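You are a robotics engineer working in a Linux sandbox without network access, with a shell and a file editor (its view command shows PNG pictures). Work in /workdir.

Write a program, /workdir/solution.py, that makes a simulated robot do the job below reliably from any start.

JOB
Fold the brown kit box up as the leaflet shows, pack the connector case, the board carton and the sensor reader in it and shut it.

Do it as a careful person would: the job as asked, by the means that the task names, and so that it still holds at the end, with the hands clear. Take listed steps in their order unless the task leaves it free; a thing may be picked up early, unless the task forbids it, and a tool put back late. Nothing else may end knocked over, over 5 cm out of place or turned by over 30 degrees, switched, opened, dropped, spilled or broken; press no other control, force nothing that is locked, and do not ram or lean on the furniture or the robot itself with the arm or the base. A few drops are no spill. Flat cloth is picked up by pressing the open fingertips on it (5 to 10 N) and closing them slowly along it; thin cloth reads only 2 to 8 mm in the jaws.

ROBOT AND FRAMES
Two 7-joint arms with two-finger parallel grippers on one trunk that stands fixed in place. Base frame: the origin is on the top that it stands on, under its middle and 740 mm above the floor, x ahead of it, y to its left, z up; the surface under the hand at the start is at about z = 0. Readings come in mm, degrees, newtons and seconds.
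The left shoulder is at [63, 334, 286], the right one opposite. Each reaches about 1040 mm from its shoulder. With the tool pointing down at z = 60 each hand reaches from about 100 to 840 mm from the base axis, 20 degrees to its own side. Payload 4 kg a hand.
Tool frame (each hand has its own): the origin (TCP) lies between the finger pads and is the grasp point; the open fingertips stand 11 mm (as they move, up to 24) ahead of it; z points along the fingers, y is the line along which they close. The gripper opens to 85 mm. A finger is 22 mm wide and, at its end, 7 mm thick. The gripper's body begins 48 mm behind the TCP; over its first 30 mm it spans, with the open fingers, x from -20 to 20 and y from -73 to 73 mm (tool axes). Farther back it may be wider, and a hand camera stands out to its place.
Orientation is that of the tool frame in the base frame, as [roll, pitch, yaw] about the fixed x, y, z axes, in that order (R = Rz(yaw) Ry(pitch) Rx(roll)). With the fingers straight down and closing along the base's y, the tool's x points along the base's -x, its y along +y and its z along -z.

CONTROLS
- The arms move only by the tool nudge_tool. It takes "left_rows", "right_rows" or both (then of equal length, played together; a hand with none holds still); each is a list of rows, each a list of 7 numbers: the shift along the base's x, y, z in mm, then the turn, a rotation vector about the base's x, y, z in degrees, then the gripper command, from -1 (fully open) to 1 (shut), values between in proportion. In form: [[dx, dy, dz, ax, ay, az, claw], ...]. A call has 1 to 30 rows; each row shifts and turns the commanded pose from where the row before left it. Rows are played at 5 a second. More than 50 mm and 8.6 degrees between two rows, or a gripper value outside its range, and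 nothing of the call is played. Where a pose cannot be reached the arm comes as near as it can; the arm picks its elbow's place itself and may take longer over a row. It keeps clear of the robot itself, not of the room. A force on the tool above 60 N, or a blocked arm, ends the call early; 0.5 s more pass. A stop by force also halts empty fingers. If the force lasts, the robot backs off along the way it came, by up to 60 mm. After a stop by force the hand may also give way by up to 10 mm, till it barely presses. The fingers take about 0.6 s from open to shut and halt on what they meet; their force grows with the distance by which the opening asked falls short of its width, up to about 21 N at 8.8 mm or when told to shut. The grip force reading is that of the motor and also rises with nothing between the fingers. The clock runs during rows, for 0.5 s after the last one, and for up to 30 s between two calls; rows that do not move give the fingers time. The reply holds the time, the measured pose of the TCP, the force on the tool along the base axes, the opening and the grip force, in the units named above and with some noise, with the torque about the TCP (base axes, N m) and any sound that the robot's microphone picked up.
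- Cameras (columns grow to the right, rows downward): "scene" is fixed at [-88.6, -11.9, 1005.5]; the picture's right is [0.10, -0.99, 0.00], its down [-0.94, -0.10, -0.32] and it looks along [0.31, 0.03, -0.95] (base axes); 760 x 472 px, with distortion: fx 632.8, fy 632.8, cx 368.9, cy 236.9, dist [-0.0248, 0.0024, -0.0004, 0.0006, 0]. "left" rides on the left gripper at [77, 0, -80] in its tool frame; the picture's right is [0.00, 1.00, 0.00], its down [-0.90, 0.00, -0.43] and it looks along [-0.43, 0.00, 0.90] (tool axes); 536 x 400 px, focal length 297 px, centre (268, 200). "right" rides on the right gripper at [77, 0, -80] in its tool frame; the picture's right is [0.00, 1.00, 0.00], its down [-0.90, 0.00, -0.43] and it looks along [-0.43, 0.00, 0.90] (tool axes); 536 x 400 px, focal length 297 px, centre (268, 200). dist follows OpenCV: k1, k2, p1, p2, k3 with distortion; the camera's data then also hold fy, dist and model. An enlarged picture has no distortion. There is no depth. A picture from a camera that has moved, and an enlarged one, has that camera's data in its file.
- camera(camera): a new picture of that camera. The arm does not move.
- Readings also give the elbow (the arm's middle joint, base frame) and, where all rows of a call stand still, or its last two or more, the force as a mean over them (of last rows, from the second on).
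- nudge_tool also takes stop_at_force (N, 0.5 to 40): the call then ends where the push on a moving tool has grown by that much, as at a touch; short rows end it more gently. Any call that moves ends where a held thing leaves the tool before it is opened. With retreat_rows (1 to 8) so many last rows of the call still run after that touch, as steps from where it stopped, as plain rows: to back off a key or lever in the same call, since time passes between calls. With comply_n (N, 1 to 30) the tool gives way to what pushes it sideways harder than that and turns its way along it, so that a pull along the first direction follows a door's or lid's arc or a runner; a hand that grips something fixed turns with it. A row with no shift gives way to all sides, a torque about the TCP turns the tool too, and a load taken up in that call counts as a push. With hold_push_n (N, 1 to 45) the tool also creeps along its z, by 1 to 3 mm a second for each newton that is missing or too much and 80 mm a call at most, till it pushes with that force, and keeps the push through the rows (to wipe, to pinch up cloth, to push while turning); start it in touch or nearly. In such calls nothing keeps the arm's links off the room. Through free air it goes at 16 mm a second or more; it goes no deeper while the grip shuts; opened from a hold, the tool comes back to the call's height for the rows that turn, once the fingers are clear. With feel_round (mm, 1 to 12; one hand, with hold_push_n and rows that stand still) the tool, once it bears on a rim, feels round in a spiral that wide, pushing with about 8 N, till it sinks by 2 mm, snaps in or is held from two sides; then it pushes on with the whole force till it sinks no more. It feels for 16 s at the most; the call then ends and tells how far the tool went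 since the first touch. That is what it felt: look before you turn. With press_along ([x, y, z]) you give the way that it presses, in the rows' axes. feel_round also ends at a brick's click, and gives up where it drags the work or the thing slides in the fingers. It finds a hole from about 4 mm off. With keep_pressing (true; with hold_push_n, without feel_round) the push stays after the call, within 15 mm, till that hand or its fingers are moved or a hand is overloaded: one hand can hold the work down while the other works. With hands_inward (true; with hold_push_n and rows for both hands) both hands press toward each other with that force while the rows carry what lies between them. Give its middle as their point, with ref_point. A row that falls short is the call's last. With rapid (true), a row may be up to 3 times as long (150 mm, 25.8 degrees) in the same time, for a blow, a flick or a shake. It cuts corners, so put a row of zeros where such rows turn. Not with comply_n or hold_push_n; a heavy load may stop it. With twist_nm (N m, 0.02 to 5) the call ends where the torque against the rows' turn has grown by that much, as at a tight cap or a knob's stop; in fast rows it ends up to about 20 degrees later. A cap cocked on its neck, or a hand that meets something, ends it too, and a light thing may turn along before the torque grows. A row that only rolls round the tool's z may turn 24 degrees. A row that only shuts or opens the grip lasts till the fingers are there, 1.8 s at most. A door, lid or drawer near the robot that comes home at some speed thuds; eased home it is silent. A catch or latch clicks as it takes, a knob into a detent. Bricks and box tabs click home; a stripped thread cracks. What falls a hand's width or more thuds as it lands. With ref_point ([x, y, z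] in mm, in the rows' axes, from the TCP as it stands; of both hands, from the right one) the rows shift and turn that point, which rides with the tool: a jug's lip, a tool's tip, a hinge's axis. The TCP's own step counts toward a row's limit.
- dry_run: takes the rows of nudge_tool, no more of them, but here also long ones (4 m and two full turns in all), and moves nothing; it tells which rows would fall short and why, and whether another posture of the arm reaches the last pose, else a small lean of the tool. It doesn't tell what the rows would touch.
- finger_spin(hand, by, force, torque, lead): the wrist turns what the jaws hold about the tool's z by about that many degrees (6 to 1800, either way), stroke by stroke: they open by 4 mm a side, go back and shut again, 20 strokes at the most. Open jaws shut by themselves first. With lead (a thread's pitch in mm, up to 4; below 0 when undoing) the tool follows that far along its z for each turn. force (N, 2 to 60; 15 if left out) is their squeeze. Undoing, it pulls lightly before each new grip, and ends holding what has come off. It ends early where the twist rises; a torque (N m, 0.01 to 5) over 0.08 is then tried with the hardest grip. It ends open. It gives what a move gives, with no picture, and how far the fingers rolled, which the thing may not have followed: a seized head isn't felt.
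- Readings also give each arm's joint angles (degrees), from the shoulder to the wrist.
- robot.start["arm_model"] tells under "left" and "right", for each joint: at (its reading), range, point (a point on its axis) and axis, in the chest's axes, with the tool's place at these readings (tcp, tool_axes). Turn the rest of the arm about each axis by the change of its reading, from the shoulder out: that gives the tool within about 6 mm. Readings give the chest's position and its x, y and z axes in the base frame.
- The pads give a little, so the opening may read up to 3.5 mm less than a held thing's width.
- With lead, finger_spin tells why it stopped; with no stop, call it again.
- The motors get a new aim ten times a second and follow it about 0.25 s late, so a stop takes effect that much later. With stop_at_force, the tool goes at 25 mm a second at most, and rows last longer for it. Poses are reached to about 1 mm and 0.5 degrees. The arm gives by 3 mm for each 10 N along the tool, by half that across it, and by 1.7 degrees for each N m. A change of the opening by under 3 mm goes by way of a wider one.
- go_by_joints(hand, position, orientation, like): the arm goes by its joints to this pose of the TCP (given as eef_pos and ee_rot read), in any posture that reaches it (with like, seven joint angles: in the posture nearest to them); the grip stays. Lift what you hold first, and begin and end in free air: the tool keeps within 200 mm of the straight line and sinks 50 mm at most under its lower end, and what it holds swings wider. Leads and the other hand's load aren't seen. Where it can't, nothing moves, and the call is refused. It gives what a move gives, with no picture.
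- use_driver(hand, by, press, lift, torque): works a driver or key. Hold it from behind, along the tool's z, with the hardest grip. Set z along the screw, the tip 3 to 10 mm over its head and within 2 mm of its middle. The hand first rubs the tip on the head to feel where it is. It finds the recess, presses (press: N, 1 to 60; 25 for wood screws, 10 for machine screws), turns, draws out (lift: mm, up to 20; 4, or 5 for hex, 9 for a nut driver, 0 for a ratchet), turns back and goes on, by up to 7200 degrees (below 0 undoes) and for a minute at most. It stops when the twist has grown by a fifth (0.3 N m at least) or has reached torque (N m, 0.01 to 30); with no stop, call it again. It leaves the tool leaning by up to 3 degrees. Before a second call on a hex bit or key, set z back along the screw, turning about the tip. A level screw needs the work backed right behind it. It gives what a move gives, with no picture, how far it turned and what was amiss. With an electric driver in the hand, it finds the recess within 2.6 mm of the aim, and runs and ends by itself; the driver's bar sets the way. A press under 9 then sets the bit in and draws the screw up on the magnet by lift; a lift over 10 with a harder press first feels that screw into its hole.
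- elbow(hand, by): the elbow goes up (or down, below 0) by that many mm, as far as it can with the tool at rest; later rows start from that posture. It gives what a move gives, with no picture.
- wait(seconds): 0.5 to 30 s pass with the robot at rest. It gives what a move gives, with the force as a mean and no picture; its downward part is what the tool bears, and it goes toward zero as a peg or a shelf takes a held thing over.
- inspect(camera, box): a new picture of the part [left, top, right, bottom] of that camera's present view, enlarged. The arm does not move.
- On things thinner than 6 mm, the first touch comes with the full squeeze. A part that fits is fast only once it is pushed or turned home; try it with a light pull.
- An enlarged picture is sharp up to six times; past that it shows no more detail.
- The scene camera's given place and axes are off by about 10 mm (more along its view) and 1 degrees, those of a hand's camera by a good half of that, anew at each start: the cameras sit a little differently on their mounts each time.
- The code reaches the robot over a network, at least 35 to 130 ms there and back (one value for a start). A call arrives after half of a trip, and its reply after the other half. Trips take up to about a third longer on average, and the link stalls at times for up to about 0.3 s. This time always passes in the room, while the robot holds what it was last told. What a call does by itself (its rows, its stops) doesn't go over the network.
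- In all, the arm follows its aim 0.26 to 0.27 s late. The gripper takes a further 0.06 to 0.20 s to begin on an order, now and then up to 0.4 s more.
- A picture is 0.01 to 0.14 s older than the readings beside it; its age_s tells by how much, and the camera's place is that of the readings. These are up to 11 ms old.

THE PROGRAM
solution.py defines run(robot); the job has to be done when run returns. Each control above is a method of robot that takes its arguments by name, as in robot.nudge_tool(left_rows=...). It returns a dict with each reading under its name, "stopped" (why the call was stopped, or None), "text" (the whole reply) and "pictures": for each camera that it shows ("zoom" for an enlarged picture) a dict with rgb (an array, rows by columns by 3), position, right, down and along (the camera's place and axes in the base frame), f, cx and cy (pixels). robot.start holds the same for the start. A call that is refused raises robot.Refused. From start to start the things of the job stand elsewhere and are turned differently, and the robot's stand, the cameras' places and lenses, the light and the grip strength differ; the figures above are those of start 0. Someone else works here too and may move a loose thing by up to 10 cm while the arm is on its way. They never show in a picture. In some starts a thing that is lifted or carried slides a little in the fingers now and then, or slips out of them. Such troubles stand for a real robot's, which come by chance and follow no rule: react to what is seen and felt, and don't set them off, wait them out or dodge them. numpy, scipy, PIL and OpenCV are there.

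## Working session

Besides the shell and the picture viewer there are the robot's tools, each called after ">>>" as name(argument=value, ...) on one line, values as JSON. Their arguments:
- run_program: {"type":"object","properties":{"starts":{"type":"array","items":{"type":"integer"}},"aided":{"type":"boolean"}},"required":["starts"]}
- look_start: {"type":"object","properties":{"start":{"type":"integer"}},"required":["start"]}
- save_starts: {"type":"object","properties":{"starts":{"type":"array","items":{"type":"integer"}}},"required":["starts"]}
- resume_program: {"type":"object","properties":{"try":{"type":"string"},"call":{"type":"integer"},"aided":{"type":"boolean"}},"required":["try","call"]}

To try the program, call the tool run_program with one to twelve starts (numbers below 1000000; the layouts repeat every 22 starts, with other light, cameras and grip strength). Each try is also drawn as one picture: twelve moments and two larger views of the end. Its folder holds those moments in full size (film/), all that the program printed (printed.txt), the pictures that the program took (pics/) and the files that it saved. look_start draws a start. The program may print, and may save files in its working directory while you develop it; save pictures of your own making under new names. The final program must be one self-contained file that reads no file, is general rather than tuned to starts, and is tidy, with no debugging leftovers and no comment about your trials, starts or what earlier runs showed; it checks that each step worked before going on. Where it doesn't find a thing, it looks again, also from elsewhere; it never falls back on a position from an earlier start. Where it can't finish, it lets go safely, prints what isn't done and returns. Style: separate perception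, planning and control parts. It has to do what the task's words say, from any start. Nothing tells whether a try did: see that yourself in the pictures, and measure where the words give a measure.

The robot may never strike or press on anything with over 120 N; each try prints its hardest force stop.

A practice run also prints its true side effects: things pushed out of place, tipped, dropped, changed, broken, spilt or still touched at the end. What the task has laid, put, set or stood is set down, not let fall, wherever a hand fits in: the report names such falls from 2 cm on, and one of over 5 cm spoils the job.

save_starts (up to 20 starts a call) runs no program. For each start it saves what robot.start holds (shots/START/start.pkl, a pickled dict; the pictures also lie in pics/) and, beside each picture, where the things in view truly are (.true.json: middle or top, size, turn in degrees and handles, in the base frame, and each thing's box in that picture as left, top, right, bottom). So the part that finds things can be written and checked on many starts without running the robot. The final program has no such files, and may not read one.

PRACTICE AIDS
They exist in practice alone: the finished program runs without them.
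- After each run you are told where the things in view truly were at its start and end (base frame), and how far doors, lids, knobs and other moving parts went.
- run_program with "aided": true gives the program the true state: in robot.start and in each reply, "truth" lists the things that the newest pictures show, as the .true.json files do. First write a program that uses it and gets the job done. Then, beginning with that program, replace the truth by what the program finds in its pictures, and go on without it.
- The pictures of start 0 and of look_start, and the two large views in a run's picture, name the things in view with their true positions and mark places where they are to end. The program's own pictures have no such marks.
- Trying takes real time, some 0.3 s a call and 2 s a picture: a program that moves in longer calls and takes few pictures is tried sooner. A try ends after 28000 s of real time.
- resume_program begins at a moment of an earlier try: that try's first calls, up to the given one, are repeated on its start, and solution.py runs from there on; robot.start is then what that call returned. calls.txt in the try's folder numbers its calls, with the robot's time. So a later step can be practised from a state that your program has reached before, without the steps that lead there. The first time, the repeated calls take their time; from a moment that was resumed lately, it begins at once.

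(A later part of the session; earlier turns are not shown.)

View /workdir/v/a.png

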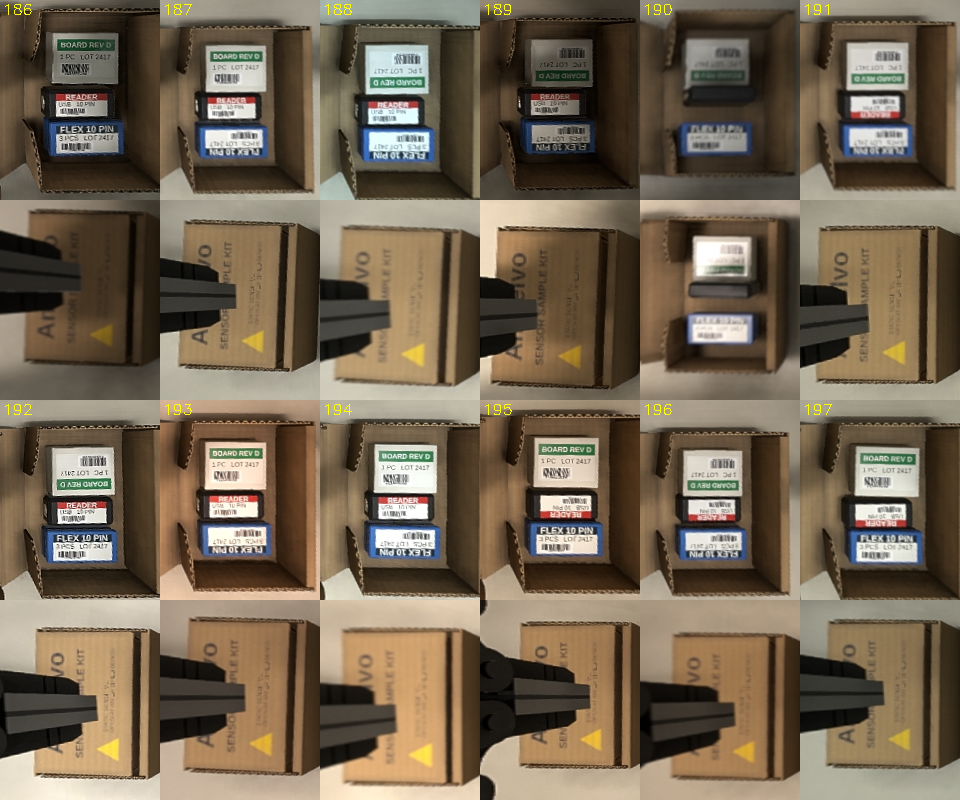

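```bash
cd /workdir && cat fin/b_see.py
```

```text
# --------------------------------------------------------------------------
# Perception
# --------------------------------------------------------------------------

BENCH = (-60.0, 400.0, -480.0, 560.0)  # where the things may lie: x from, x to, y from, y to
CARD_TINT = 0.3  # by how much log(red / blue) of card exceeds that of the bench
MOUNT_DOUBT = np.array([5.0, 5.0, 10.0, 0.7, 0.7, 0.7])  # of a camera's place and axes


class View:
    """One picture of a hand's camera, with the robot's body as spheres at that moment."""

    def __init__(self, hand, picture, body):
        self.hand = hand
        self.raw = self.rgb = cv2.GaussianBlur(np.asarray(picture["rgb"], np.float32), (0, 0), 0.7) + 2
        self.given = (np.array(picture["position"], float),
                      np.array([picture["right"], picture["down"], picture["along"]], float))
        self.f, self.middle = float(picture["f"]), np.array([picture["cx"], picture["cy"]], float)
        self.size = np.array(self.rgb.shape[1::-1])
        self.mount(np.zeros(6))
        self.body = body[np.linalg.norm(body[:, :3] - self.position, axis=1) > body[:, 3] + 12]

    def balance(self, bench_colour):
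        """Scale the colours so that the bench is grey."""
        self.rgb = self.raw / np.float32(bench_colour)
        self.logs = np.log(self.rgb + 6)

    def mount(self, correction):
        position, axes = self.given
        self.position, self.axes = position + correction[:3] @ axes, turn(correction[3:]) @ axes

    def project(self, points):
        local = (points - self.position) @ self.axes.T
        return self.middle + self.f * local[..., :2] / np.maximum(local[..., 2:], 1.0)

    def rays(self, pixels):
        flat = (pixels - self.middle) / self.f
        return unit(np.concatenate([flat, np.ones_like(flat[..., :1])], axis=-1) @ self.axes)

    def at_height(self, pixels, z):
        rays = self.rays(pixels)
        return self.position + rays * (z - self.position[2]) / np.minimum(rays[..., 2:], -1e-3)

    def sample(self, image, pixels):
        where = (pixels.reshape(len(pixels), -1, 2) - 0.5).astype(np.float32)
        values = cv2.remap(image, where, None, cv2.INTER_LINEAR, borderMode=cv2.BORDER_REPLICATE)
        return values.reshape(pixels.shape[:-1] + image.shape[2:])

    def shows(self, points, border=4):
        """Which points lie in the picture and not behind the robot."""
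        pixels = self.project(points)
        inside = ((pixels > border) & (pixels < self.size - border)).all(axis=1)
        offsets = points[inside] - self.position
        distance = np.linalg.norm(offsets, axis=1, keepdims=True)
        centres = self.body[:, :3] - self.position
        along = offsets / distance @ centres.T
        hidden = (along > 0) & (along < distance) & ((centres ** 2).sum(axis=1) - along ** 2 < self.body[:, 3] ** 2)
        inside[inside] = ~hidden.any(axis=1)
        return inside

    def from_above(self, image, grid):
        """The image at a grid of points, and where it tells anything."""
        return self.sample(image, self.project(grid)), self.shows(grid.reshape(-1, 3)).reshape(grid.shape[:2])


def bench_grid(step, z):
    x, y = np.meshgrid(np.arange(*BENCH[:2], step), np.arange(*BENCH[2:], step), indexing="ij")
    return np.dstack([x, y, np.full_like(x, z)])


def bench_colour(views):
    """The colour, with blue at 1, of what covers most of the bench's middle and is less red than card."""
    grid = bench_grid(10.0, 0.0)[12:-3, 15:-14]
    colours = np.vstack([colour[shown] for colour, shown in (view.from_above(view.raw, grid) for view in views)])
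    colours = colours / colours[:, 2:]
    low, high = np.percentile(colours[:, 0], [25, 45])
    return np.median(colours[(colours[:, 0] >= low) & (colours[:, 0] <= high)], axis=0)


def redness(rgb):
    """0 for the bench, 1 for card."""
    return np.log(rgb[..., 0] / rgb[..., 2]) / CARD_TINT


class Prism:
    """A convex outline with a height: its bounding planes, and points along its edges with their direction."""

    def __init__(self, outline, height, spacing):
        corners = np.array([(u, v, 0.0) for u, v in outline])
        self.height = height
        points, directions, planes = [], [], [(0, 0, -1, 0), (0, 0, 1, height)]
        for a, b in zip(corners, np.roll(corners, -1, axis=0)):
            count = int(np.linalg.norm(b - a) / spacing)
            points += list(np.linspace(a, b, 2 * count + 1)[1::2])
            directions += [unit(b - a)] * count
            normal = np.cross(unit(b - a), UP)
            normal *= np.sign(normal @ (a - corners.mean(axis=0)))
            planes.append((*normal, normal @ a))
        self.planes = np.array(planes, float)
        self.points = np.vstack([points, points + height * UP])
        self.directions = np.vstack([directions, directions])

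    def hit(self, placement, origin, rays):
        """How far along each ray it is met; infinite where it is not."""
        R, t = placement
        room = self.planes[:, 3] - self.planes[:, :3] @ ((origin - t) @ R)
        rate = rays @ R @ self.planes[:, :3].T
        at = room / np.where(np.abs(rate) < 1e-9, 1e-9, rate)
        enter, leave = np.where(rate < 0, at, -np.inf).max(axis=1), np.where(rate >= 0, at, np.inf).min(axis=1)
        return np.where((enter < leave) & (leave > 0), enter, np.inf)


PRISMS = {name: Prism(panel.outline, CARD, 5.0) for name, panel in PANELS.items()}


def crease_at(name, point):
    """The panel whose crease runs through a point of this one's edge; None where that edge is cut."""
    for each, panel in PANELS.items():
        if name in (each, panel.parent) and abs((point[:2] - panel.hinge) @ heading(panel.out)[:2]) < 1:
            return each
    return None


EDGE_CREASES = [crease_at(name, point) for name, prism in PRISMS.items() for point in prism.points]


def edge_normals(view, points, directions):
    """Pixels of points on edges, and the edges' normals in the picture."""
    pixels = view.project(points)
    return pixels, unit((view.project(points + directions) - pixels)[:, ::-1] * [1, -1] + 1e-9)


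def edge_contrast(view, pixels, normals):
    """From 0 for no edge to 1 for a clear one."""
    across = view.sample(view.logs, pixels + 1.2 * normals) - view.sample(view.logs, pixels - 1.2 * normals)
    return np.tanh(np.abs(across).sum(axis=-1) / 0.6)


class Shape:
    """The box in one state: the points along its edges and what a ray meets of it."""

    def __init__(self, frame, angles):
        self.angles, self.placed = angles, placements(frame, angles)
        parts = [(prism, *self.placed[name]) for name, prism in PRISMS.items()]
        self.points = np.vstack([prism.points @ R.T + t for prism, R, t in parts])
        self.directions = np.vstack([prism.directions @ R.T for prism, R, _ in parts])

    def depth(self, view, pixels):
        rays = view.rays(pixels)
        return np.min([prism.hit(self.placed[name], view.position, rays) for name, prism in PRISMS.items()], axis=0)

    def bares(self, view, points):
        """Which points are hidden neither by the robot nor by the card."""
        shown = view.shows(points)
        distance = np.linalg.norm(points[shown] - view.position, axis=1)
        shown[shown] = self.depth(view, view.project(points[shown])) > distance - 0.7
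        return shown

    def agreement(self, views):
        """The edges that the pictures show, less those that they lack; creases count by their bend."""
        weights = np.array([min(abs(self.angles[name]) / 180, 0.3) if name else 1.0 for name in EDGE_CREASES])
        total = 0.0
        for view in views:
            seen = self.bares(view, self.points)
            if seen.any():
                pixels, normals = edge_normals(view, self.points[seen], self.directions[seen])
                total += weights[seen] @ (edge_contrast(view, pixels, normals) - 0.45)
        return total

    def silhouette(self, view):
        """Indices, pixels and outward normals of the edge points that stand out against the bench."""
        index = np.flatnonzero(view.shows(self.points))
        pixels, normals = edge_normals(view, self.points[index], self.directions[index])
        free = [np.isinf(self.depth(view, pixels + 0.05 * sign * normals)) for sign in (1, -1)]
        normals[free[1]] *= -1
        keep = free[0] != free[1]
        for distance in (2.5, 5.0):
            keep &= np.isinf(self.depth(view, pixels + distance * normals))
        return index[keep], pixels[keep], normals[keep]


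def profiles(view, image, pixels, normals, reach):
    """The image along each normal in half pixels, averaged across it, and those offsets."""
    offsets = np.arange(-reach, reach + 0.25, 0.5)
    lines = pixels[:, None] + offsets[:, None] * normals[:, None]
    across = normals[:, None, ::-1] * [1, -1]
    return np.mean([view.sample(image, lines + k * across) for k in (-1.5, 0, 1.5)], axis=0), offsets


def card_edges(view, pixels, normals, reach):
    """How far along each normal the card gives way to the bench, and whether it does so clearly."""
    colour, offsets = profiles(view, view.rgb, pixels, normals, reach + 3)
    brown, red = colour[..., 0] - colour[..., 2], redness(colour)
    drop = brown[:, 4:-8] - brown[:, 8:-4]
    step = (red[:, :-12] > 0.55) & (red[:, 12:] < 0.45)
    offsets = offsets[6:-6]
    score = np.where(step, drop, 0) * np.exp(-(offsets / (1.5 * reach)) ** 2)
    rows, k = np.arange(len(pixels)), score[:, 1:-1].argmax(axis=1) + 1
    before, peak, after = drop[rows, k - 1], drop[rows, k], drop[rows, k + 1]
    fine = np.clip(0.5 * (after - before) / np.maximum(2 * peak - before - after, 1e-3), -1, 1)
    return offsets[k] + 0.5 * fine, score[rows, k] > 0


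def search_box(views, angles):
    """The place where the box's plan covers the most card and the least bench, and the best one that faces away."""
    step, half = 4.0, 62
    grid = bench_grid(step, CARD)
    votes, counts = np.zeros(grid.shape[:2]), np.zeros(grid.shape[:2])
    for view in views:
        colour, shown = view.from_above(view.rgb, grid)
        votes += shown * np.clip(4 * redness(colour) - 2, -1, 1)
        counts += shown
    card = (votes / np.maximum(counts, 1)).astype(np.float32)
    found = []
    for yaw in range(-180, 180, 3):
        plan = np.zeros((2 * half + 1, 2 * half + 1), np.float32)
        for name, (R, t) in placements(Frame(0, 0, yaw), angles).items():
            corners = np.array([(u, v, CREASE_Z) for u, v in PANELS[name].outline]) @ R.T + t
            cv2.fillConvexPoly(plan, np.int32((corners[:, 1::-1] / step + half) * 16), 1.0, shift=4)
        score = cv2.filter2D(card, -1, plan, borderType=cv2.BORDER_CONSTANT)
        i, j = np.unravel_index(score.argmax(), score.shape)
        found.append((score[i, j], Frame(*grid[i, j, :2], yaw)))
    best, *rest = (frame for _, frame in sorted(found, key=lambda entry: -entry[0]))
    return [best, next(frame for frame in rest if abs(wrap(frame.yaw - best.yaw)) > 90)]


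Fit = namedtuple("Fit", "frame found support")  # the number and the share of silhouette points that are in place


def worth(fit):
    return fit.found * fit.support


def fit_box(views, mounts, frame, angles, reaches, calibrate=False):
    """Move the box and, if asked, the cameras till its silhouettes lie on card edges."""
    x = prior = np.r_[frame.centre[:2], frame.yaw]
    spread, own = np.array([30.0, 30.0, 10.0]), Shape(Frame(0, 0, 0), angles).points
    if calibrate:
        x, prior = np.r_[x, mounts[LEFT], mounts[RIGHT]], np.r_[x, np.zeros(12)]
        spread = np.r_[spread, MOUNT_DOUBT, MOUNT_DOUBT]

    def state(x):
        if calibrate:
            mounts.update({LEFT: x[3:9].copy(), RIGHT: x[9:].copy()})
        for view in views:
            view.mount(mounts[view.hand])
        return Frame(*x[:3])

    def misses(x, matches):
        points = state(x).world(own)
        return np.concatenate([((view.project(points[index]) - found) * normals).sum(axis=1)
                               for view, index, found, normals in matches])

    def cost(x, matches, scale):
        miss = misses(x, matches)
        return np.r_[0.5 * np.sign(miss) * scale * np.sqrt(np.log1p((miss / scale) ** 2)), (x - prior) / spread]

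    for reach in reaches:
        shape, matches, total = Shape(state(x), angles), [], 0
        for view in views:
            index, pixels, normals = shape.silhouette(view)
            if len(index):
                offsets, clear = card_edges(view, pixels, normals, reach)
                matches.append((view, index[clear], (pixels + offsets[:, None] * normals)[clear], normals[clear]))
                total += len(index)
        if sum(len(match[1]) for match in matches) < 10:
            return Fit(frame, 0, float(total < 25))
        x = least_squares(cost, x, x_scale=spread, max_nfev=6, args=(matches, max(0.6, reach / 5))).x
    found = int((np.abs(misses(x, matches)) < 2.5).sum())
    return Fit(state(x), found, found / total)


def fit_angles(views, frame, seeds, names):
    """From the best of some guesses, turn these panels in turn to where the pictures bear them out best."""
    def merit(angles):
        doubt = min(sum(min(abs(angles[name] - seed[name]), 25) for name in names) for seed in seeds)
        return Shape(frame, angles).agreement(views) - 0.25 * doubt
    best = max(seeds, key=merit)
    lying = min(("base", "back wall"), key=best.get)
    for step in (5, 2):
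        for name in (name for name in names if name != lying):
            lowest = -60 if name.endswith(" ear") else 0
            choices = range(lowest, 106, step) if step > 2 else best[name] + np.arange(-4, 5, step)
            best = max([best] + [{**best, name: float(angle)} for angle in choices], key=merit)
    return best


# label: its half sizes; band: its width; hue: which channel exceeds which, and by how much
Face = namedtuple("Face", "body label band band_colour hue")
FACES = {"connector case": Face((40, 85, 170), (13.3, 29.0), 7.8, (60, 70, 85), (2, 0, 0.4)),
         "board carton": Face((195, 195, 195), (18.0, 27.0), 10.7, (65, 150, 90), (1, 0, 0.3)),
         "sensor reader": Face((35, 35, 35), (10.7, 24.5), 6.4, (175, 65, 60), (0, 1, 0.55))}


def item_marks(views, name):
    """Places that show the item's own colour, those that show most of it first."""
    channel, over, by = FACES[name].hue
    marks = []
    for view in views:
        excess = view.logs[..., channel] - view.logs[..., over]
        mask = (excess > by) & (view.logs[..., channel] > view.logs[..., 3 - channel - over] + 0.05)
        _, _, stats, centres = cv2.connectedComponentsWithStats(mask.astype(np.uint8))
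        places = view.at_height(centres[1:] + 0.5, ITEM_HEIGHT + CARD / 2)
        areas = stats[1:, 4] * (np.linalg.norm(places - view.position, axis=1) / view.f) ** 2
        for place, area, shown in zip(places, areas, view.shows(places, 0)):
            if shown and 8 < area < 4000 and BENCH[0] < place[0] < BENCH[1] and BENCH[2] < place[1] < BENCH[3]:
                marks.append((place, area))
    groups = []
    while marks:
        first = max(marks, key=lambda mark: mark[1])[0]
        near = [mark for mark in marks if np.linalg.norm(mark[0] - first) < 50]
        marks = [mark for mark in marks if np.linalg.norm(mark[0] - first) >= 50]
        places, areas = zip(*near)
        groups.append((np.average(places, 0, areas), sum(areas)))
    return [place for place, _ in sorted(groups, key=lambda group: -group[1])]


def item_points(name, frame, z, inset=0.0):
    """A grid over an item's plan at that height."""
    width, length = np.array(ITEMS[name]) / 2 - inset
    return frame.world([(u, v, z) for u in np.linspace(-width, width, 4) for v in np.linspace(-length, length, 7)])


def is_inside(box, name, frame):
    """Whether an item lies in the box, clear of where the wings and the flap have to go."""
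    points = box.local(item_points(name, frame, 0))
    return bool((np.abs(points[:, 0]) < 70).all() and (np.abs(points[:, 1] - 3) < 50).all())


def detail(logs):
    """Brightness and hue of a picture, without its grain and its shadows."""
    parts = logs @ np.float32([[1 / 3, 2, 1], [1 / 3, -2, 1], [1 / 3, 0, -2]])
    contrast = cv2.GaussianBlur(parts, (0, 0), 1.3) - cv2.GaussianBlur(parts, (0, 0), 3.2)
    return np.tanh(3 * contrast) * np.float32([1.7, 1, 1])


@functools.lru_cache(maxsize=300)
def face_pattern(name, yaw):
    """The detail of an item's top, a mm to the pixel, and its mask."""
    face, (width, length) = FACES[name], np.array(ITEMS[name]) / 2
    x, y = np.mgrid[-40:41, -40:41]
    u, v, _ = np.moveaxis(Frame(0, 0, yaw).local(np.dstack([x, y, 0 * x])), 2, 0)
    (a, b), logs = face.label, np.zeros((*x.shape, 3)) + np.log(np.add(face.body, 70) / 2)
    body, label, band = (-width, width, -length, length), (-a, a, -b, b), (-a, face.band - a, -b, b)
    barcode, text = (0.3 * a, 0.73 * a, -0.82 * b, 0.1 * b), (-0.15 * a, 0.1 * a, -0.85 * b, 0.8 * b)
    colours = face.body, 205, face.band_colour, 75, 170
    for (left, right, low, high), colour in zip((body, label, band, barcode, text), colours):
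        cover = np.clip(np.minimum.reduce([u - left, right - u, v - low, high - v]) + 0.5, 0, 1)[..., None]
        logs += cover * (np.log(colour) - logs)
    mask = np.float32((np.abs(u) < width - 1) & (np.abs(v) < length - 1))
    return detail(np.float32(logs)) * mask[..., None], mask


def fit_item(views, shape, name, near, floor):
    """The frame, with v along its length, in which an item's top matches the pictures best, and that likeness."""
    x, y = np.mgrid[-76:77, -76:77]
    grid = np.dstack([near[0] + x, near[1] + y, np.full(x.shape, floor + ITEM_HEIGHT)])
    total, weight, coarse = np.zeros(grid.shape), np.full(x.shape, 1e-9), grid[::4, ::4]
    for view in views:
        bare = np.float32(shape.bares(view, coarse.reshape(-1, 3))).reshape(coarse.shape[:2])
        share = cv2.resize(bare, x.shape) * (200 / np.linalg.norm(near - view.position)) ** 3
        total += share[..., None] * detail(view.sample(view.logs, view.project(grid)))
        weight += share
    seen = np.float32(total / weight[..., None])
    best = -np.inf, Frame(near[0], near[1], 0.0)
    for turns in (np.arange(0, 360, 6), np.arange(-3, 4)):
        for yaw in best[1].yaw + turns:
            pattern, mask = face_pattern(name, yaw)
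            power = cv2.matchTemplate((seen ** 2).sum(axis=2), mask, cv2.TM_CCORR) + 50
            likeness = cv2.matchTemplate(seen, pattern, cv2.TM_CCORR) / np.sqrt(power * (pattern ** 2).sum())
            i, j = np.unravel_index(likeness.argmax(), likeness.shape)
            if likeness[i, j] > best[0]:
                best = likeness[i, j], Frame(*grid[i + 40, j + 40, :2], yaw)
    return best[::-1]


LEAFLET_LEAN, LEAFLET_HALF_WIDTH = 35.0, 210.0


def find_leaflet(views):
    """The frame of the leaflet's foot, a long straight edge beyond the things; u points away from the robot."""
    depth, along = np.meshgrid(np.arange(355.0, 450.0), np.arange(-420.0, 480.0, 6.0), indexing="ij")
    found = []
    for yaw in np.arange(-16, 16.5, 1.0):
        grid = Frame(0, 0, yaw).world(np.dstack([depth, along, np.ones_like(depth)]))
        edges, counts = np.zeros(depth.shape), np.zeros(depth.shape)
        for view in views:
            logs, shown = view.sample(view.logs, view.project(grid)), view.shows(grid[30])
            step = np.abs(cv2.blur(logs[4:] - logs[:-4], (3, 1))).sum(axis=2)
            edges[2:-2] += np.tanh(step / 0.25) * shown
            counts += shown
        edges = np.where(counts > 0, edges / np.maximum(counts, 1), 0.35)
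        score = cv2.blur(edges, (int(LEAFLET_HALF_WIDTH / 3), 1), borderType=cv2.BORDER_CONSTANT)
        i, j = np.unravel_index(score.argmax(), score.shape)
        found.append((score[i, j], Frame(*grid[i, j, :2], yaw)))
    return max(found, key=lambda entry: entry[0])[1]


def find_bench_end(views):
    """The y of the bench's left end, which is the first edge to run all the way beyond the left arm; or None."""
    x, y = np.meshgrid(np.arange(150.0, 350.0, 8.0), np.arange(390.0, 640.0, 2.0), indexing="ij")
    strong = seen = 0
    for view in views:
        logs, shown = view.from_above(view.logs, np.dstack([x, y, np.zeros_like(x)]))
        both = shown[:, 3:] & shown[:, :-3]
        strong = strong + (both & (np.abs(logs[:, 3:] - logs[:, :-3]).sum(axis=2) > 0.3)).sum(axis=0)
        seen = seen + both.sum(axis=0)
    edges = np.flatnonzero(strong > 0.5 * seen + 2)
    return float(y[0, edges[0] + 3]) if len(edges) else None


class Sight:
    """What the pictures have told of the things."""

    def __init__(self):
        self.mounts, self.colours = {hand: np.zeros(6) for hand in HANDS}, {}
        self.box, self.angles, self.items = None, dict.fromkeys(PANELS, 0.0), dict.fromkeys(ITEMS)

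    def adjusted(self, views):
        for view in views:
            if view.hand not in self.colours:
                self.colours[view.hand] = bench_colour([each for each in views if each.hand == view.hand])
            view.balance(self.colours[view.hand])
            view.mount(self.mounts[view.hand])
        return views

    def floor(self, point):
        return CARD if off_card(self.box, self.angles, point) < 0 else 0.0

    def packed(self):
        return {name: frame for name, frame in self.items.items()
                if frame and self.angles["front wall"] > 60 and is_inside(self.box, name, frame)}

    def may_be_covered(self, name):
        """Whether an item is in the box with another one over it, or with another one lost."""
        others = [(each, frame) for each, frame in self.items.items() if each != name]
        return name in self.packed() and any(
            frame is None or (np.abs(self.items[name].local(item_points(each, frame, 0))[:, :2])
                              < np.array(ITEMS[name]) / 2).all(axis=1).any() for each, frame in others)

    def guesses(self, outcomes):
        """The angles that the box may have after a step with one of these outcomes, or with none."""
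        return [{**self.angles, **outcome} for outcome in outcomes] + [self.angles]

    def find_box(self, views, outcomes):
        """Search the whole bench for the box; the first sight of it also shows how the cameras sit."""
        fits = []
        for angles in self.guesses(outcomes):
            places = search_box(views, angles)
            fits += [fit_box(views, self.mounts, near, angles, (16, 10, 5, 3, 3), calibrate=not self.box)
                     for near in (places + [self.box] if self.box else places[:1])]
        return self.follow_box(views, outcomes, max(fits, key=worth).frame)

    def follow_box(self, views, outcomes, near):
        """Measure the box near a place, and the panels that were worked on; tell whether it is there."""
        guesses = self.guesses(outcomes)
        fits = [fit_box(views, self.mounts, near, angles, (14, 8, 4, 3)) for angles in guesses]
        fit = max(fits, key=worth)
        likely = [angles for angles, each in zip(guesses, fits) if worth(each) >= 0.8 * worth(fit)]
        worked = [name for name in PANELS if any(name in outcome for outcome in outcomes)]
        angles = fit_angles(views, fit.frame, likely, worked)
        fit = fit_box(views, self.mounts, fit.frame, angles, (4, 3))
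        if fit.support < 0.65 or fit.found < 50:
            return False
        for name, item in self.packed().items():
            x, y, _ = fit.frame.world(self.box.local(item.centre))
            self.items[name] = Frame(x, y, item.yaw + fit.frame.yaw - self.box.yaw)
        self.box, self.angles = fit.frame, angles
        return True

    def has_moved(self, views):
        fit = fit_box(views, self.mounts, self.box, self.angles, (8, 4))
        return fit.support < 0.28 or fit.found > 25 and fit.frame.apart(self.box, 100) > 6

    def measure_item(self, views, name, near):
        """In the box it may also lie on another one."""
        floor, shape = self.floor(near), Shape(self.box, self.angles)
        piled = floor > 0 and any(each != name for each in self.packed())
        return max((fit_item(views, shape, name, near, floor + k * ITEM_HEIGHT) for k in range(1 + piled)),
                   key=lambda fit: fit[1])

    def follow_item(self, views, name):
        """Measure an item where it was or where its colour shows; forget a place that is in full view and empty."""
        known = self.items[name]
        places = ([known.centre] if known else []) + item_marks(views, name)[:3]
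        fits = [self.measure_item(views, name, near) for near in places]
        frame, likeness = max(fits, key=lambda fit: fit[1], default=(None, 0))
        if likeness > 0.52:
            self.items[name] = frame
        elif known and likeness < 0.4 and not self.may_be_covered(name):
            top = item_points(name, known, self.floor(known.centre) + ITEM_HEIGHT)
            if any(Shape(self.box, self.angles).bares(view, top).all() for view in views):
                self.items[name] = None

    def follow_items(self, views):
        """Tell which items have no known place."""
        for name in ITEMS:
            self.follow_item(views, name)
        return [name for name, frame in self.items.items() if frame is None]


def off_card(frame, angles, point):
    """How far a point is from the plan of the panels that lie flat."""
    at = tuple(frame.local(point)[:2].tolist())
    flat = [name for name, (R, _) in placements(frame, angles).items() if R[2, 2] > 0.97]
    return min((-cv2.pointPolygonTest(np.float32(PANELS[name].outline), at, True) for name in flat), default=np.inf)
```

```bash
cd /workdir && cat fin/d_plan.py; cat fin/e_rig.py
```

```text
RESTS = {LEFT: Pose(np.array([290.0, 290.0, 210.0]), tool_axes(0), FULL_OPENING),
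         RIGHT: Pose(np.array([235.0, -245.0, 185.0]), tool_axes(-45), FULL_OPENING)}


def lookout(room, hand, now, target):
    """A pose on the hand's own side, turned as little as may be, from which its camera sees the target."""
    p, cam = target * [1, 1, 0] + [0, 115 if hand == LEFT else -115, 180], cam_and_lean(now.R)[0]
    for turned in (0, 30, -30, 60, -60):
        lean = np.zeros(2)
        for _ in range(4):
            R = tool_axes(cam + turned, lean)
            lean = lean + np.degrees(R @ unit([-0.22, 0, 1]) - unit(target - p - R @ [77, 0, -80]))[:2]
            lean *= min(1.0, 13 / np.linalg.norm(lean))
        pose = Pose(p, tool_axes(cam + turned, lean), now.w)
        q = room.posture(hand, pose)
        if q is not None and room.arms[hand].slack(q) > 4 and abs(q[6]) < 160:
            break
    return pose


FOLDING_PLACE, PACKING_PLACE = Frame(232, -30, 0), Frame(240, -52, 0)  # where both hands reach every crease
WING_U, WING_V = 102.6, 160.0
Carry = namedtuple("Carry", "frames grips spare")  # grips: the camera side and the added lean of each hand


def clamp(room, frame, grips, clear, height):
    """Both hands with their shut fingers that far from the wings' edges, hardly leaning across those."""
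    poses = {}
    for hand, s in ((LEFT, -1), (RIGHT, 1)):
        cam, extra = grips[hand]
        point = (s * (WING_U + PAD_HALF_WIDTH + clear), WING_V, height)
        lean = room.arms[hand].ease(frame.world(point)) @ frame.axes[:2, :2]
        poses[hand] = frame.tip(point, cam, (s * np.clip(s * lean[0], -5, 2), np.clip(lean[1] + extra, -20, 20)))
    return poses


def carry_frames(room, start, goal, lead, swerve, fingers):
    """The blank's way, shifted lead times as fast as it is turned, with room for the fingers before the leaflet."""
    frames, outline = [], np.vstack([BLANK_CORNERS, [(s * (WING_U + fingers), WING_V, 0) for s in (-1, 1)]])
    for t in np.linspace(0, 1, 17)[1:]:
        x, y, _ = start.toward(goal, min(1.0, lead * t)).centre
        frame = Frame(x, y + polar(swerve, 180 * t)[1], start.toward(goal, t).yaw)
        over = room.leaflet.local(frame.world(outline))[:, 0].max() + 6
        frames.append(Frame(*(frame.centre - max(over, 0) * room.leaflet.axes[:, 0])[:2], frame.yaw))
    return frames


@functools.lru_cache(maxsize=4)
def plan_carry(room, start, goal):
    """How to slide the blank between both hands."""
    best = -3.0, None
    choices = (32, 24, 18, 10), (0, 180), (0, 12), (0, -40), (1.0, 1.3, 1.7), (0, 60), (0, 180)
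    for fingers, left, extra, swerve, lead, spare, right in itertools.product(*choices):
        frames = carry_frames(room, start, goal, lead, swerve, fingers)
        grips = {LEFT: (left, 0), RIGHT: (right, extra)}
        first = clamp(room, start, grips, 8, 55)
        q = {hand: room.posture(hand, first[hand], spare) for hand in HANDS}
        if any(angles is None for angles in q.values()):
            continue
        way = [clamp(room, start, grips, 8, 0)] + [clamp(room, frame, grips, 0, 0) for frame in frames]
        rows = subdivide(first, {hand: [poses[hand] for poses in way] for hand in HANDS}, 39.0)
        slack, clearance, _ = room.forecast(rows, q, dict.fromkeys(HANDS, 0.0), best[0] / 3)
        if min(3 * slack, clearance) > best[0] + 0.5:
            best = min(3 * slack, clearance), Carry(frames, grips, spare)
        if best[0] > (7 if fingers > 30 else 0):
            break
    if best[1] is None:
        raise Fault("no way to slide the blank")
    return best[1]


def off_blank(frames, point):
    """How far a point on the bench is from the flat blank in any of these places."""
    return min(-cv2.pointPolygonTest(np.float32(panel.outline), tuple(frame.local(point)[:2].tolist()), True)
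               for frame in frames for panel in PANELS.values())


def spare_room(place, way, point):
    """How far a point is from all that the blank and the fingers need at their working place and on the way there."""
    fingers = [np.linalg.norm(frame.world((s * (WING_U + 18), WING_V, 0))[:2] - point[:2]) - 20
               for frame in way for s in (-1, 1)]
    return min([off_blank([place], point) - 42] + fingers + [off_blank([frame], point) - 6 for frame in way[1:]])


def item_spheres(name, frame, z=0.0):
    points = item_points(name, frame, z + 9.5, 6)
    return np.column_stack([points, np.full(len(points), 8.0)])


def box_spheres(frame, angles):
    points = Shape(frame, angles).points[::2]
    return np.column_stack([points, np.zeros(len(points))])


GRIP_HEIGHT = 4.0  # of the fingertips over an item's underside
SLIDE = ITEM_HEIGHT - GRIP_HEIGHT  # how far it can slide down before it leaves the fingers
OVER_CARD, OVER_ITEM, OVER_WALL, OVER_LID = 18.0, 33.0, 58.0, 150.0  # of that underside over the bench
PARKING = [Frame(x, y, 90) for x, y in ((322, 278), (322, 355), (325, -245), (240, 285), (240, 360), (245, -245))]
SLOTS = {"connector case": (-42.0, 3.0), "board carton": (34.0, 3.0), "sensor reader": (-8.0, 6.0)}
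BY_SIDES, BY_ENDS = (90, -90), (0, 180)  # the camera sides, in an item's axes, of the grips that hold it so
PITCHES = [0] + [sign * pitch for pitch in (4, 9, 14, 20, 27, 36, 45) for sign in (1, -1)]
SPARES = {LEFT: (0,), RIGHT: (15, 80, 150)}  # for the elbow, off the lamp
Stage = namedtuple("Stage", "frame z")
Grip = namedtuple("Grip", "hand cam pitch shift width spare")  # pitch, shift: lean and step toward the camera side
CENTRED, ANYWHERE = (0,), (0, -0.6, 0.6, -0.95, 0.95)  # shifts, as shares of the way from an item's middle to its end


def slot(box, name, packed):
    """An item's place in the box and the grips for it: its own place, unless the packed items leave no room there."""
    (own, v), choices = SLOTS[name], []
    spans = [box.local(item_points(each, frame, 0))[:, 0] for each, frame in packed.items()]
    for cams, finger in ((BY_SIDES, 10), (BY_ENDS, 0)):
        half = ITEMS[name][0] / 2 + finger
        for u in np.arange(half - 68, 68.5 - half):
            free = min([6.0] + [max(span.min() - u, u - span.max()) - half for span in spans])
            choices.append((free - abs(u - own) / 50 + finger / 10, u, cams))
    _, u, cams = max(choices)
    return Stage(Frame(*box.world((u, v, 0))[:2], box.yaw), CARD), cams


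def approach_opening(grip):
    return min(grip.width + 16, FULL_OPENING)


def holding(grip, stage, w):
    """The hand's pose with the item at that stage."""
    point = grip.shift * heading(grip.cam) + (stage.z + GRIP_HEIGHT) * UP
    return stage.frame.tip(point, grip.cam, polar(grip.pitch, grip.cam), grip.width)._replace(w=w)


def alike(a, b, distance, angle):
    """Whether an item lies much the same in two frames."""
    return np.linalg.norm(a.centre - b.centre) < distance and abs(wrap(a.yaw - b.yaw, 180)) < angle


def free_parking(room, name, place, way, others):
    """Places on the bench where an item is out of the way."""
    return [frame for frame in PARKING if gap(item_spheres(name, frame), others) > 14
            and all(spare_room(place, way, point) > 8 and room.off_leaflet(point[None]) > 14
                    for point in item_spheres(name, frame)[::3, :3])]


def free_nearby(name, frame, others):
    """Places a little way from an item toward the bench's middle."""
    inward = azimuth(FOLDING_PLACE.centre - frame.centre)
    places = [Frame(*(frame.centre + 80 * heading(inward + off))[:2], frame.yaw + turned)
              for off in (0, 35, -35, 70, -70) for turned in (0, 45, -45, 90)]
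    return [place for place in places if place.centre[0] > 50 and gap(item_spheres(name, place), others) > 20]


def low_ways(grip, start, goal, box):
    """Ways for an item, the lower ones first; from behind the raised lid they lead round its far edge."""
    ways, middle = [], start.toward(goal, 0.5)
    wide = Frame(280, np.clip(middle.centre[1], -150, 150), middle.yaw)  # away from the shoulders
    for z in (OVER_CARD, OVER_ITEM, OVER_WALL):
        ways += [[Stage(frame, z) for frame in frames] for frames in ((start, goal), (start, wide, goal))]
    for u, z in ((122, OVER_WALL), (117, OVER_WALL), (122, 70.0), (122, 88.0)):
        beside = [Frame(*box.world((*at, 0))[:2], box.yaw - grip.cam) for at in ((u - 25, 265), (u, 200), (u, 30))]
        ways.append([Stage(start, OVER_WALL)] + [Stage(frame, z) for frame in beside] + [Stage(goal, OVER_WALL)])
    return ways


def with_half_turns(stages):
    """With a stage added in the middle of each wide turn, which settles the way round."""
    result = stages[:1]
    for a, b in zip(stages, stages[1:]):
        wide = abs(wrap(b.frame.yaw - a.frame.yaw)) > 120
        result += [Stage(a.frame.toward(b.frame, 0.5), (a.z + b.z) / 2), b] if wide else [b]
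    return result


def grip_options(room, name, start, goals, hands, cams, shifts, failed):
    """Pairs of a grip and an end stage, the plainest first; grips that have failed come later."""
    options = []
    for hand, cam, pitch, shift, goal in itertools.product(hands, cams, PITCHES, shifts, goals):
        width, length = ITEMS[name][::-1] if cam in BY_ENDS else ITEMS[name]
        for spare, about in itertools.product(SPARES[hand], (0, 180)):
            grip = Grip(hand, cam, pitch, shift * length / 2, width, spare)
            end = Frame(*goal.frame.centre[:2], goal.frame.yaw + about)
            cost = (abs(pitch) + abs(grip.shift) + spare / 15 + 8 * (cam in BY_ENDS)
                    + 15 * failed.count(grip) + 40 * (hand != nearer_hand(start.frame))
                    + 2 * np.linalg.norm(room.arms[hand].ease(end.centre)) + start.frame.apart(end, 70) / 12)
            options.append((cost, grip, Stage(end, goal.z)))
    return [option[1:] for option in sorted(options, key=lambda option: option[0])]


def nearer_hand(frame):
    return LEFT if frame.centre[1] > 0 else RIGHT


def plan_move(room, name, start, options, box, things):
    """The first grip of the options, with its stages, that takes an item from the start to the end; or None."""
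    resting, postures = {hand: room.posture(hand, RESTS[hand]) for hand in HANDS}, {}

    def above(grip, stage):
        pose = holding(grip, stage, approach_opening(grip))
        return raised(pose, flying_height(things, grip.hand, pose) + 10)

    def passes(grip, q, stages):
        way = [holding(grip, stage, grip.width) for stage in stages] + [above(grip, stages[-1])]
        rows = subdivide({grip.hand: above(grip, stages[0])}, {grip.hand: way}, 35.0)
        slack, clearance, q = room.forecast(rows, {**resting, grip.hand: q}, dict.fromkeys(HANDS, FULL_OPENING), 2)
        return slack > 2 and clearance > 2 and room.has_headroom(grip.hand, q)

    def posture_over(grip, stage):
        """Joint angles for the hand over that stage, if it can also go down to it; a slot has room for the fingers."""
        key = grip, *stage.frame.centre, stage.frame.yaw
        if key not in postures:
            body, is_slot = spheres_at(holding(grip, stage, approach_opening(grip))), stage is not start and stage.z > 0
            free = gap(body[:5], things) > 3 and (is_slot or gap(body, things[things[:, 2] > 6]) > -3)
            q = room.posture(grip.hand, above(grip, stage), grip.spare) if free else None
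            postures[key] = q if q is not None and passes(grip, q, [stage]) else None
        return postures[key]

    def unhindered(grip, stages):
        for a, b in zip(stages, stages[1:]):
            for t in np.linspace(0, 1, int(a.frame.apart(b.frame, 70) / 12) + 2):
                stage = Stage(a.frame.toward(b.frame, t), a.z + t * (b.z - a.z))
                item = np.vstack([item_spheres(name, stage.frame, stage.z - slid) for slid in (0, SLIDE)])
                if (room.off_leaflet(item[:, :3]).min() < 12 or gap(item, room.post) < 8
                        or gap(np.vstack([item, spheres_at(holding(grip, stage, grip.width))]), things) < 3):
                    return False
        return True

    for high, (grip, end) in itertools.product((False, True), options):
        q = posture_over(grip, start)
        if q is not None and wrist_at(above(grip, end))[0] > 0 and posture_over(grip, end) is not None:
            over_all = [[start._replace(z=OVER_LID), end._replace(z=OVER_LID)]]
            for way in map(with_half_turns, over_all if high else low_ways(grip, start.frame, end.frame, box)):
                if unhindered(grip, way) and passes(grip, q, [start] + way + [end]):
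                    return grip, [start] + way + [end]
    return None


# --------------------------------------------------------------------------
# Control
# --------------------------------------------------------------------------

def claw(opening):
    return float(np.clip(1 - 2 * opening / FULL_OPENING, -1, 1))


class Rig:
    """Moves the hands along waypoints and keeps track of what they were last told."""

    def __init__(self, robot, room):
        self.robot, self.room, self.reply, self.sounds = robot, room, robot.start, []
        self.aim = {hand: self.measured(hand) for hand in HANDS}
        self.sag = {hand: np.zeros(3) for hand in HANDS}  # from the controller's aim to ours

    def measured(self, hand):
        R = Rotation.from_euler("xyz", self.reply[hand + "_ee_rot"], degrees=True).as_matrix()
        width = float(np.clip(self.reply[hand + "_width"], 0, FULL_OPENING))
        return Pose(np.array(self.reply[hand + "_eef_pos"], float), R, width)

    def force(self, hand):
        return np.array(self.reply[hand + "_ft_force"], float)

    def joints(self):
        return {hand: np.array(self.reply[hand + "_joint angles"], float) for hand in HANDS}

    def widths(self):
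        return {hand: self.measured(hand).w for hand in HANDS}

    def call(self, name, **arguments):
        try:
            reply = getattr(self.robot, name)(**arguments)
        except self.robot.Refused as refusal:
            raise Fault(f"{name} was refused: {refusal}") from refusal
        if "left_eef_pos" in reply:
            self.reply = reply
        for line in reply["text"].splitlines():
            if "heard" in line:
                self.sounds += re.findall(r"\w+", line)
        return reply

    def view(self, hand):
        picture = self.call("camera", camera=hand)["pictures"][hand]
        return View(hand, picture, self.room.body(self.joints(), self.widths()))

    def trim(self, *hands):
        """Count the next rows from where the hands truly are, which makes up for the arms' sag."""
        for hand in hands:
            self.sag[hand] = self.sag[hand] + self.measured(hand).p - self.aim[hand].p
            self.aim[hand] = self.measured(hand)._replace(w=self.aim[hand].w)

    def restart(self):
        """After a stop the controller aims at where the hands are."""
        for hand in HANDS:
            pose = self.measured(hand)
            self.aim[hand] = Pose(pose.p + self.sag[hand], pose.R, self.aim[hand].w)

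    def go(self, ways, step=39.0, settle=0, **options):
        """Play waypoints (a pose or a list of them for each hand), step mm a row, then settle rows at rest."""
        ways = {hand: [way] if isinstance(way, Pose) else list(way) for hand, way in ways.items()}
        rows = subdivide({hand: self.aim[hand] for hand in ways}, ways, step)
        self.play({hand: poses + poses[-1:] * settle for hand, poses in rows.items()}, **options)

    def play(self, rows, carrying=False, **options):
        """Card that brushes both fingers counts as a held thing, so its leaving only matters when carrying."""
        while rows:
            steps = {}
            for hand, poses in rows.items():
                poses = [self.aim[hand]] + poses[:MAX_ROWS]
                steps[hand + "_rows"] = [[*map(float, b.p - a.p), *map(float, turn_vector(b.R @ a.R.T)), claw(b.w)]
                                         for a, b in zip(poses, poses[1:])]
            reply = self.call("nudge_tool", **steps, **options)
            self.aim.update({hand: poses[:MAX_ROWS][-1] for hand, poses in rows.items()})
            if reply["stopped"] or "out of reach" in reply["text"]:
                self.restart()
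                row = re.search(r"row (\d+)", reply["stopped"] or "")
                if carrying or not row or "left the tool" not in reply["stopped"]:
                    raise Fault(reply["stopped"] or "a pose was out of reach")
                done = min(int(row.group(1)), len(next(iter(rows.values())))) - 1
                first = subdivide(self.aim, {hand: [poses[done]] for hand, poses in rows.items()}, 20.0)
                rows = {hand: first[hand] + poses[done + 1:] for hand, poses in rows.items()}
            else:
                rows = {hand: poses[MAX_ROWS:] for hand, poses in rows.items() if poses[MAX_ROWS:]}

    def press(self, hand, force):
        """Press down with a hand and keep that up until it moves again."""
        still = [[0.0] * 6 + [claw(self.aim[hand].w)]] * 5
        self.call("nudge_tool", **{hand + "_rows": still},
                  hold_push_n=force, press_along=[0, 0, -1], keep_pressing=True)

    def swing(self, hand, pose, q):
        """Move one arm by its joints."""
        self.call("go_by_joints", hand=hand, position=[float(a) for a in pose.p], like=[float(a) for a in q],
                  orientation=[float(a) for a in Rotation.from_matrix(pose.R).as_euler("xyz", degrees=True)])
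        self.aim[hand], self.sag[hand] = pose._replace(w=self.aim[hand].w), np.zeros(3)
        if self.reply["stopped"]:
            self.restart()
            raise Fault(self.reply["stopped"])

    def forecast(self, ways):
        return self.room.forecast(subdivide(self.aim, ways, 39.0), self.joints(), self.widths())

    def can_rise(self, hand, by):
        """Whether the arm stays off the lamp if its hand goes straight up by that much."""
        q = self.forecast({hand: [raised(self.aim[hand], by)]}).q
        return by <= 2 or q is None or self.room.has_headroom(hand, q)

    def fly(self, goals, spare=0.0, lowest=0.0):
        """Take the hands through free air to the goals, the right elbow by spare mm more off the lamp."""
        room = self.room
        heights = {hand: max(lowest, flying_height(room.box, hand, self.aim[hand], goals.get(hand, self.aim[hand])))
                   for hand in HANDS}

        def aloft(hand, pose):
            return raised(pose, max(0.0, heights[hand] + 24 - pose.p[2]))

        def risen(hand):
            """Straight above where a hand is; stood upright if its wrist would meet something."""
            pose = aloft(hand, self.aim[hand])
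            upright = pose._replace(R=tool_axes(cam_and_lean(pose.R)[0], room.arms[hand].ease(pose.p)))
            return max(pose, upright, key=lambda goal: min(0, *self.forecast({hand: [goal]})[:2]))
        for hand, goal in goals.items():
            if goal is not RESTS[hand] and not self.can_rise(hand, heights[hand] + 24 - self.aim[hand].p[2]):
                self.fly({hand: RESTS[hand]})
        up = {hand: risen(hand) for hand in goals}
        above = {hand: aloft(hand, goal) for hand, goal in goals.items()}
        postures = {hand: room.posture(hand, pose, spare) for hand, pose in above.items()}
        if any(q is None for q in postures.values()):
            raise Fault("a pose is out of reach")
        direct = {hand: [up[hand], above[hand], goals[hand]] for hand in goals}
        slack, clearance, q = self.forecast(direct)
        if slack > 2 and clearance > 5 and all(np.abs(q[h] - postures[h])[[0, 2]].max() < 6 for h in goals):
            return self.go(direct, settle=1)
        if any(up[hand].p[2] > self.aim[hand].p[2] + 2 for hand in goals):
            self.go(up)
        widths = {hand: max(self.aim[hand].w, goals.get(hand, self.aim[hand]).w) for hand in HANDS}
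        for hand, pose, q in route(room, self.joints(), self.aim, above, widths, heights, spare):
            self.swing(hand, pose, q)
        self.go(goals, settle=1)

    def lift(self, *hands, by=45.0):
        self.go({hand: [raised(self.aim[hand], 9), raised(self.aim[hand], by)] for hand in hands}, 20)

    def lower(self, hand, goal):
        """Lower what a hand holds till it bears, a little past the goal at most; tell how far above that it is."""
        with contextlib.suppress(Fault):
            self.go({hand: raised(goal, -4)}, 5, carrying=True, stop_at_force=4)
        return self.aim[hand].p[2] - goal.p[2]

    def withdraw(self):
        """Let go of whatever is in the fingers, and lift the hands that are low as far as they go freely."""
        for hand in HANDS:
            width = self.measured(hand).w
            if width > self.aim[hand].w + 3:
                with contextlib.suppress(Fault):
                    self.go({hand: self.aim[hand]._replace(w=min(width + 8, FULL_OPENING))}, settle=3)
        for hand in sorted(HANDS, key=lambda hand: self.force(hand)[2]):
            free = next((by for by in (60, 45, 30, 15) if self.can_rise(hand, by)), 0)
            if free and self.aim[hand].p[2] < 150:
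                with contextlib.suppress(Fault):
                    self.go({hand: raised(self.aim[hand], free)}, 5, stop_at_force=25)
```

```bash
cd /workdir && ls runs/107_start190/; ls runs/107_start190/pics/*.png | xargs -n1 basename | tail -50 | tr '\n' ' '; sed -n 470,516p runs/107_start190/calls.txt | tr '\n' ';'; cat t_packed.py
```

```text
calls.txt
film
film.png
pics
printed.txt
solution.py
407_left.png 409_left.png 410_right.png 426_left.png 427_right.png 429_right.png 430_left.png 432_left.png 433_right.png 452_left.png 453_right.png 457_right.png 458_left.png 460_left.png 461_right.png 478_left.png 479_right.png 483_right.png 494_left.png 495_right.png 500_left.png 508_left.png 513_left.png 514_right.png 520_left.png 528_left.png 534_left.png 535_right.png 540_right.png 555_right.png 560_left.png 561_right.png 566_left.png 567_right.png 571_left.png 572_right.png 576_left.png 577_right.png 582_left.png 583_right.png 587_left.png 588_right.png 592_left.png 593_right.png 598_left.png 599_right.png 603_left.png 604_right.png 608_left.png 609_right.png 470 965.3 s nudge_tool;471 972.1 s nudge_tool;472 977.4 s nudge_tool;473 980.9 s nudge_tool;474 982.5 s nudge_tool;475 984.1 s nudge_tool;476 984.2 s camera;477 986.9 s nudge_tool;478 989.1 s go_by_joints;479 990.9 s go_by_joints;480 992.0 s nudge_tool;481 992.1 s camera;482 992.3 s camera;483 1001.7 s go_by_joints;484 1008.4 s go_by_joints;485 1009.8 s nudge_tool;486 1012.5 s nudge_tool;487 1012.7 s camera;488 1014.8 s nudge_tool;489 1016.7 s nudge_tool;490 1020.6 s nudge_tool;491 1023.2 s nudge_tool;492 1024.5 s nudge_tool;493 1025.7 s nudge_tool;494 1027.1 s nudge_tool;495 1028.5 s nudge_tool;496 1030.3 s nudge_tool;497 1031.6 s nudge_tool;498 1033.5 s nudge_tool;499 1034.8 s nudge_tool;500 1036.5 s nudge_tool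;501 1037.9 s nudge_tool;502 1038.0 s camera;503 1041.1 s go_by_joints;504 1046.1 s go_by_joints;505 1047.1 s nudge_tool;506 1047.3 s camera;507 1047.5 s camera;508 1052.4 s nudge_tool;509 1062.7 s go_by_joints;510 1064.3 s go_by_joints;511 1065.6 s nudge_tool;512 1065.7 s camera;513 1065.9 s camera;514 1071.7 s go_by_joints;515 1077.4 s go_by_joints;516 1078.5 s nudge_tool;import sys,glob,cv2,numpy as np,json
T=[]
for d in sorted(glob.glob(f'runs/{sys.argv[1]}_start*')):
    row=[]
    for k in (-3,-1):
        f=sorted(glob.glob(d+'/pics/*_right.png'))[k]; im=cv2.imread(f); j=json.load(open(f[:-4]+'.json'))
        A=np.array([j['right'],j['down'],j['along']]); y,x=np.mgrid[0:200,0:160]
        P=np.dstack([240+100-y*1.0,-50+80-x*1.0,np.full(x.shape,20. if k==-3 else 43.)]); L=(P-j['position'])@A.T
        uv=np.float32(L[...,:2]/L[...,2:]*j['f']+[j['cx'],j['cy']])
        if k==-3:
            f=sorted(glob.glob(d+'/pics/*_left.png'))[k]; im=cv2.imread(f); j=json.load(open(f[:-4]+'.json')); A=np.array([j['right'],j['down'],j['along']]); L=(P-j['position'])@A.T; uv=np.float32(L[...,:2]/L[...,2:]*j['f']+[j['cx'],j['cy']])
        row.append(cv2.remap(im,uv,None,cv2.INTER_LINEAR))
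    t=np.vstack(row); cv2.putText(t,d.split('start')[1],(2,14),0,.5,(0,255,255),1); T.append(t)
while len(T)%6: T.append(T[0]*0)
cv2.imwrite('v/a.png',np.vstack([np.hstack(T[i:i+6]) for i in range(0,len(T),6)]))
```

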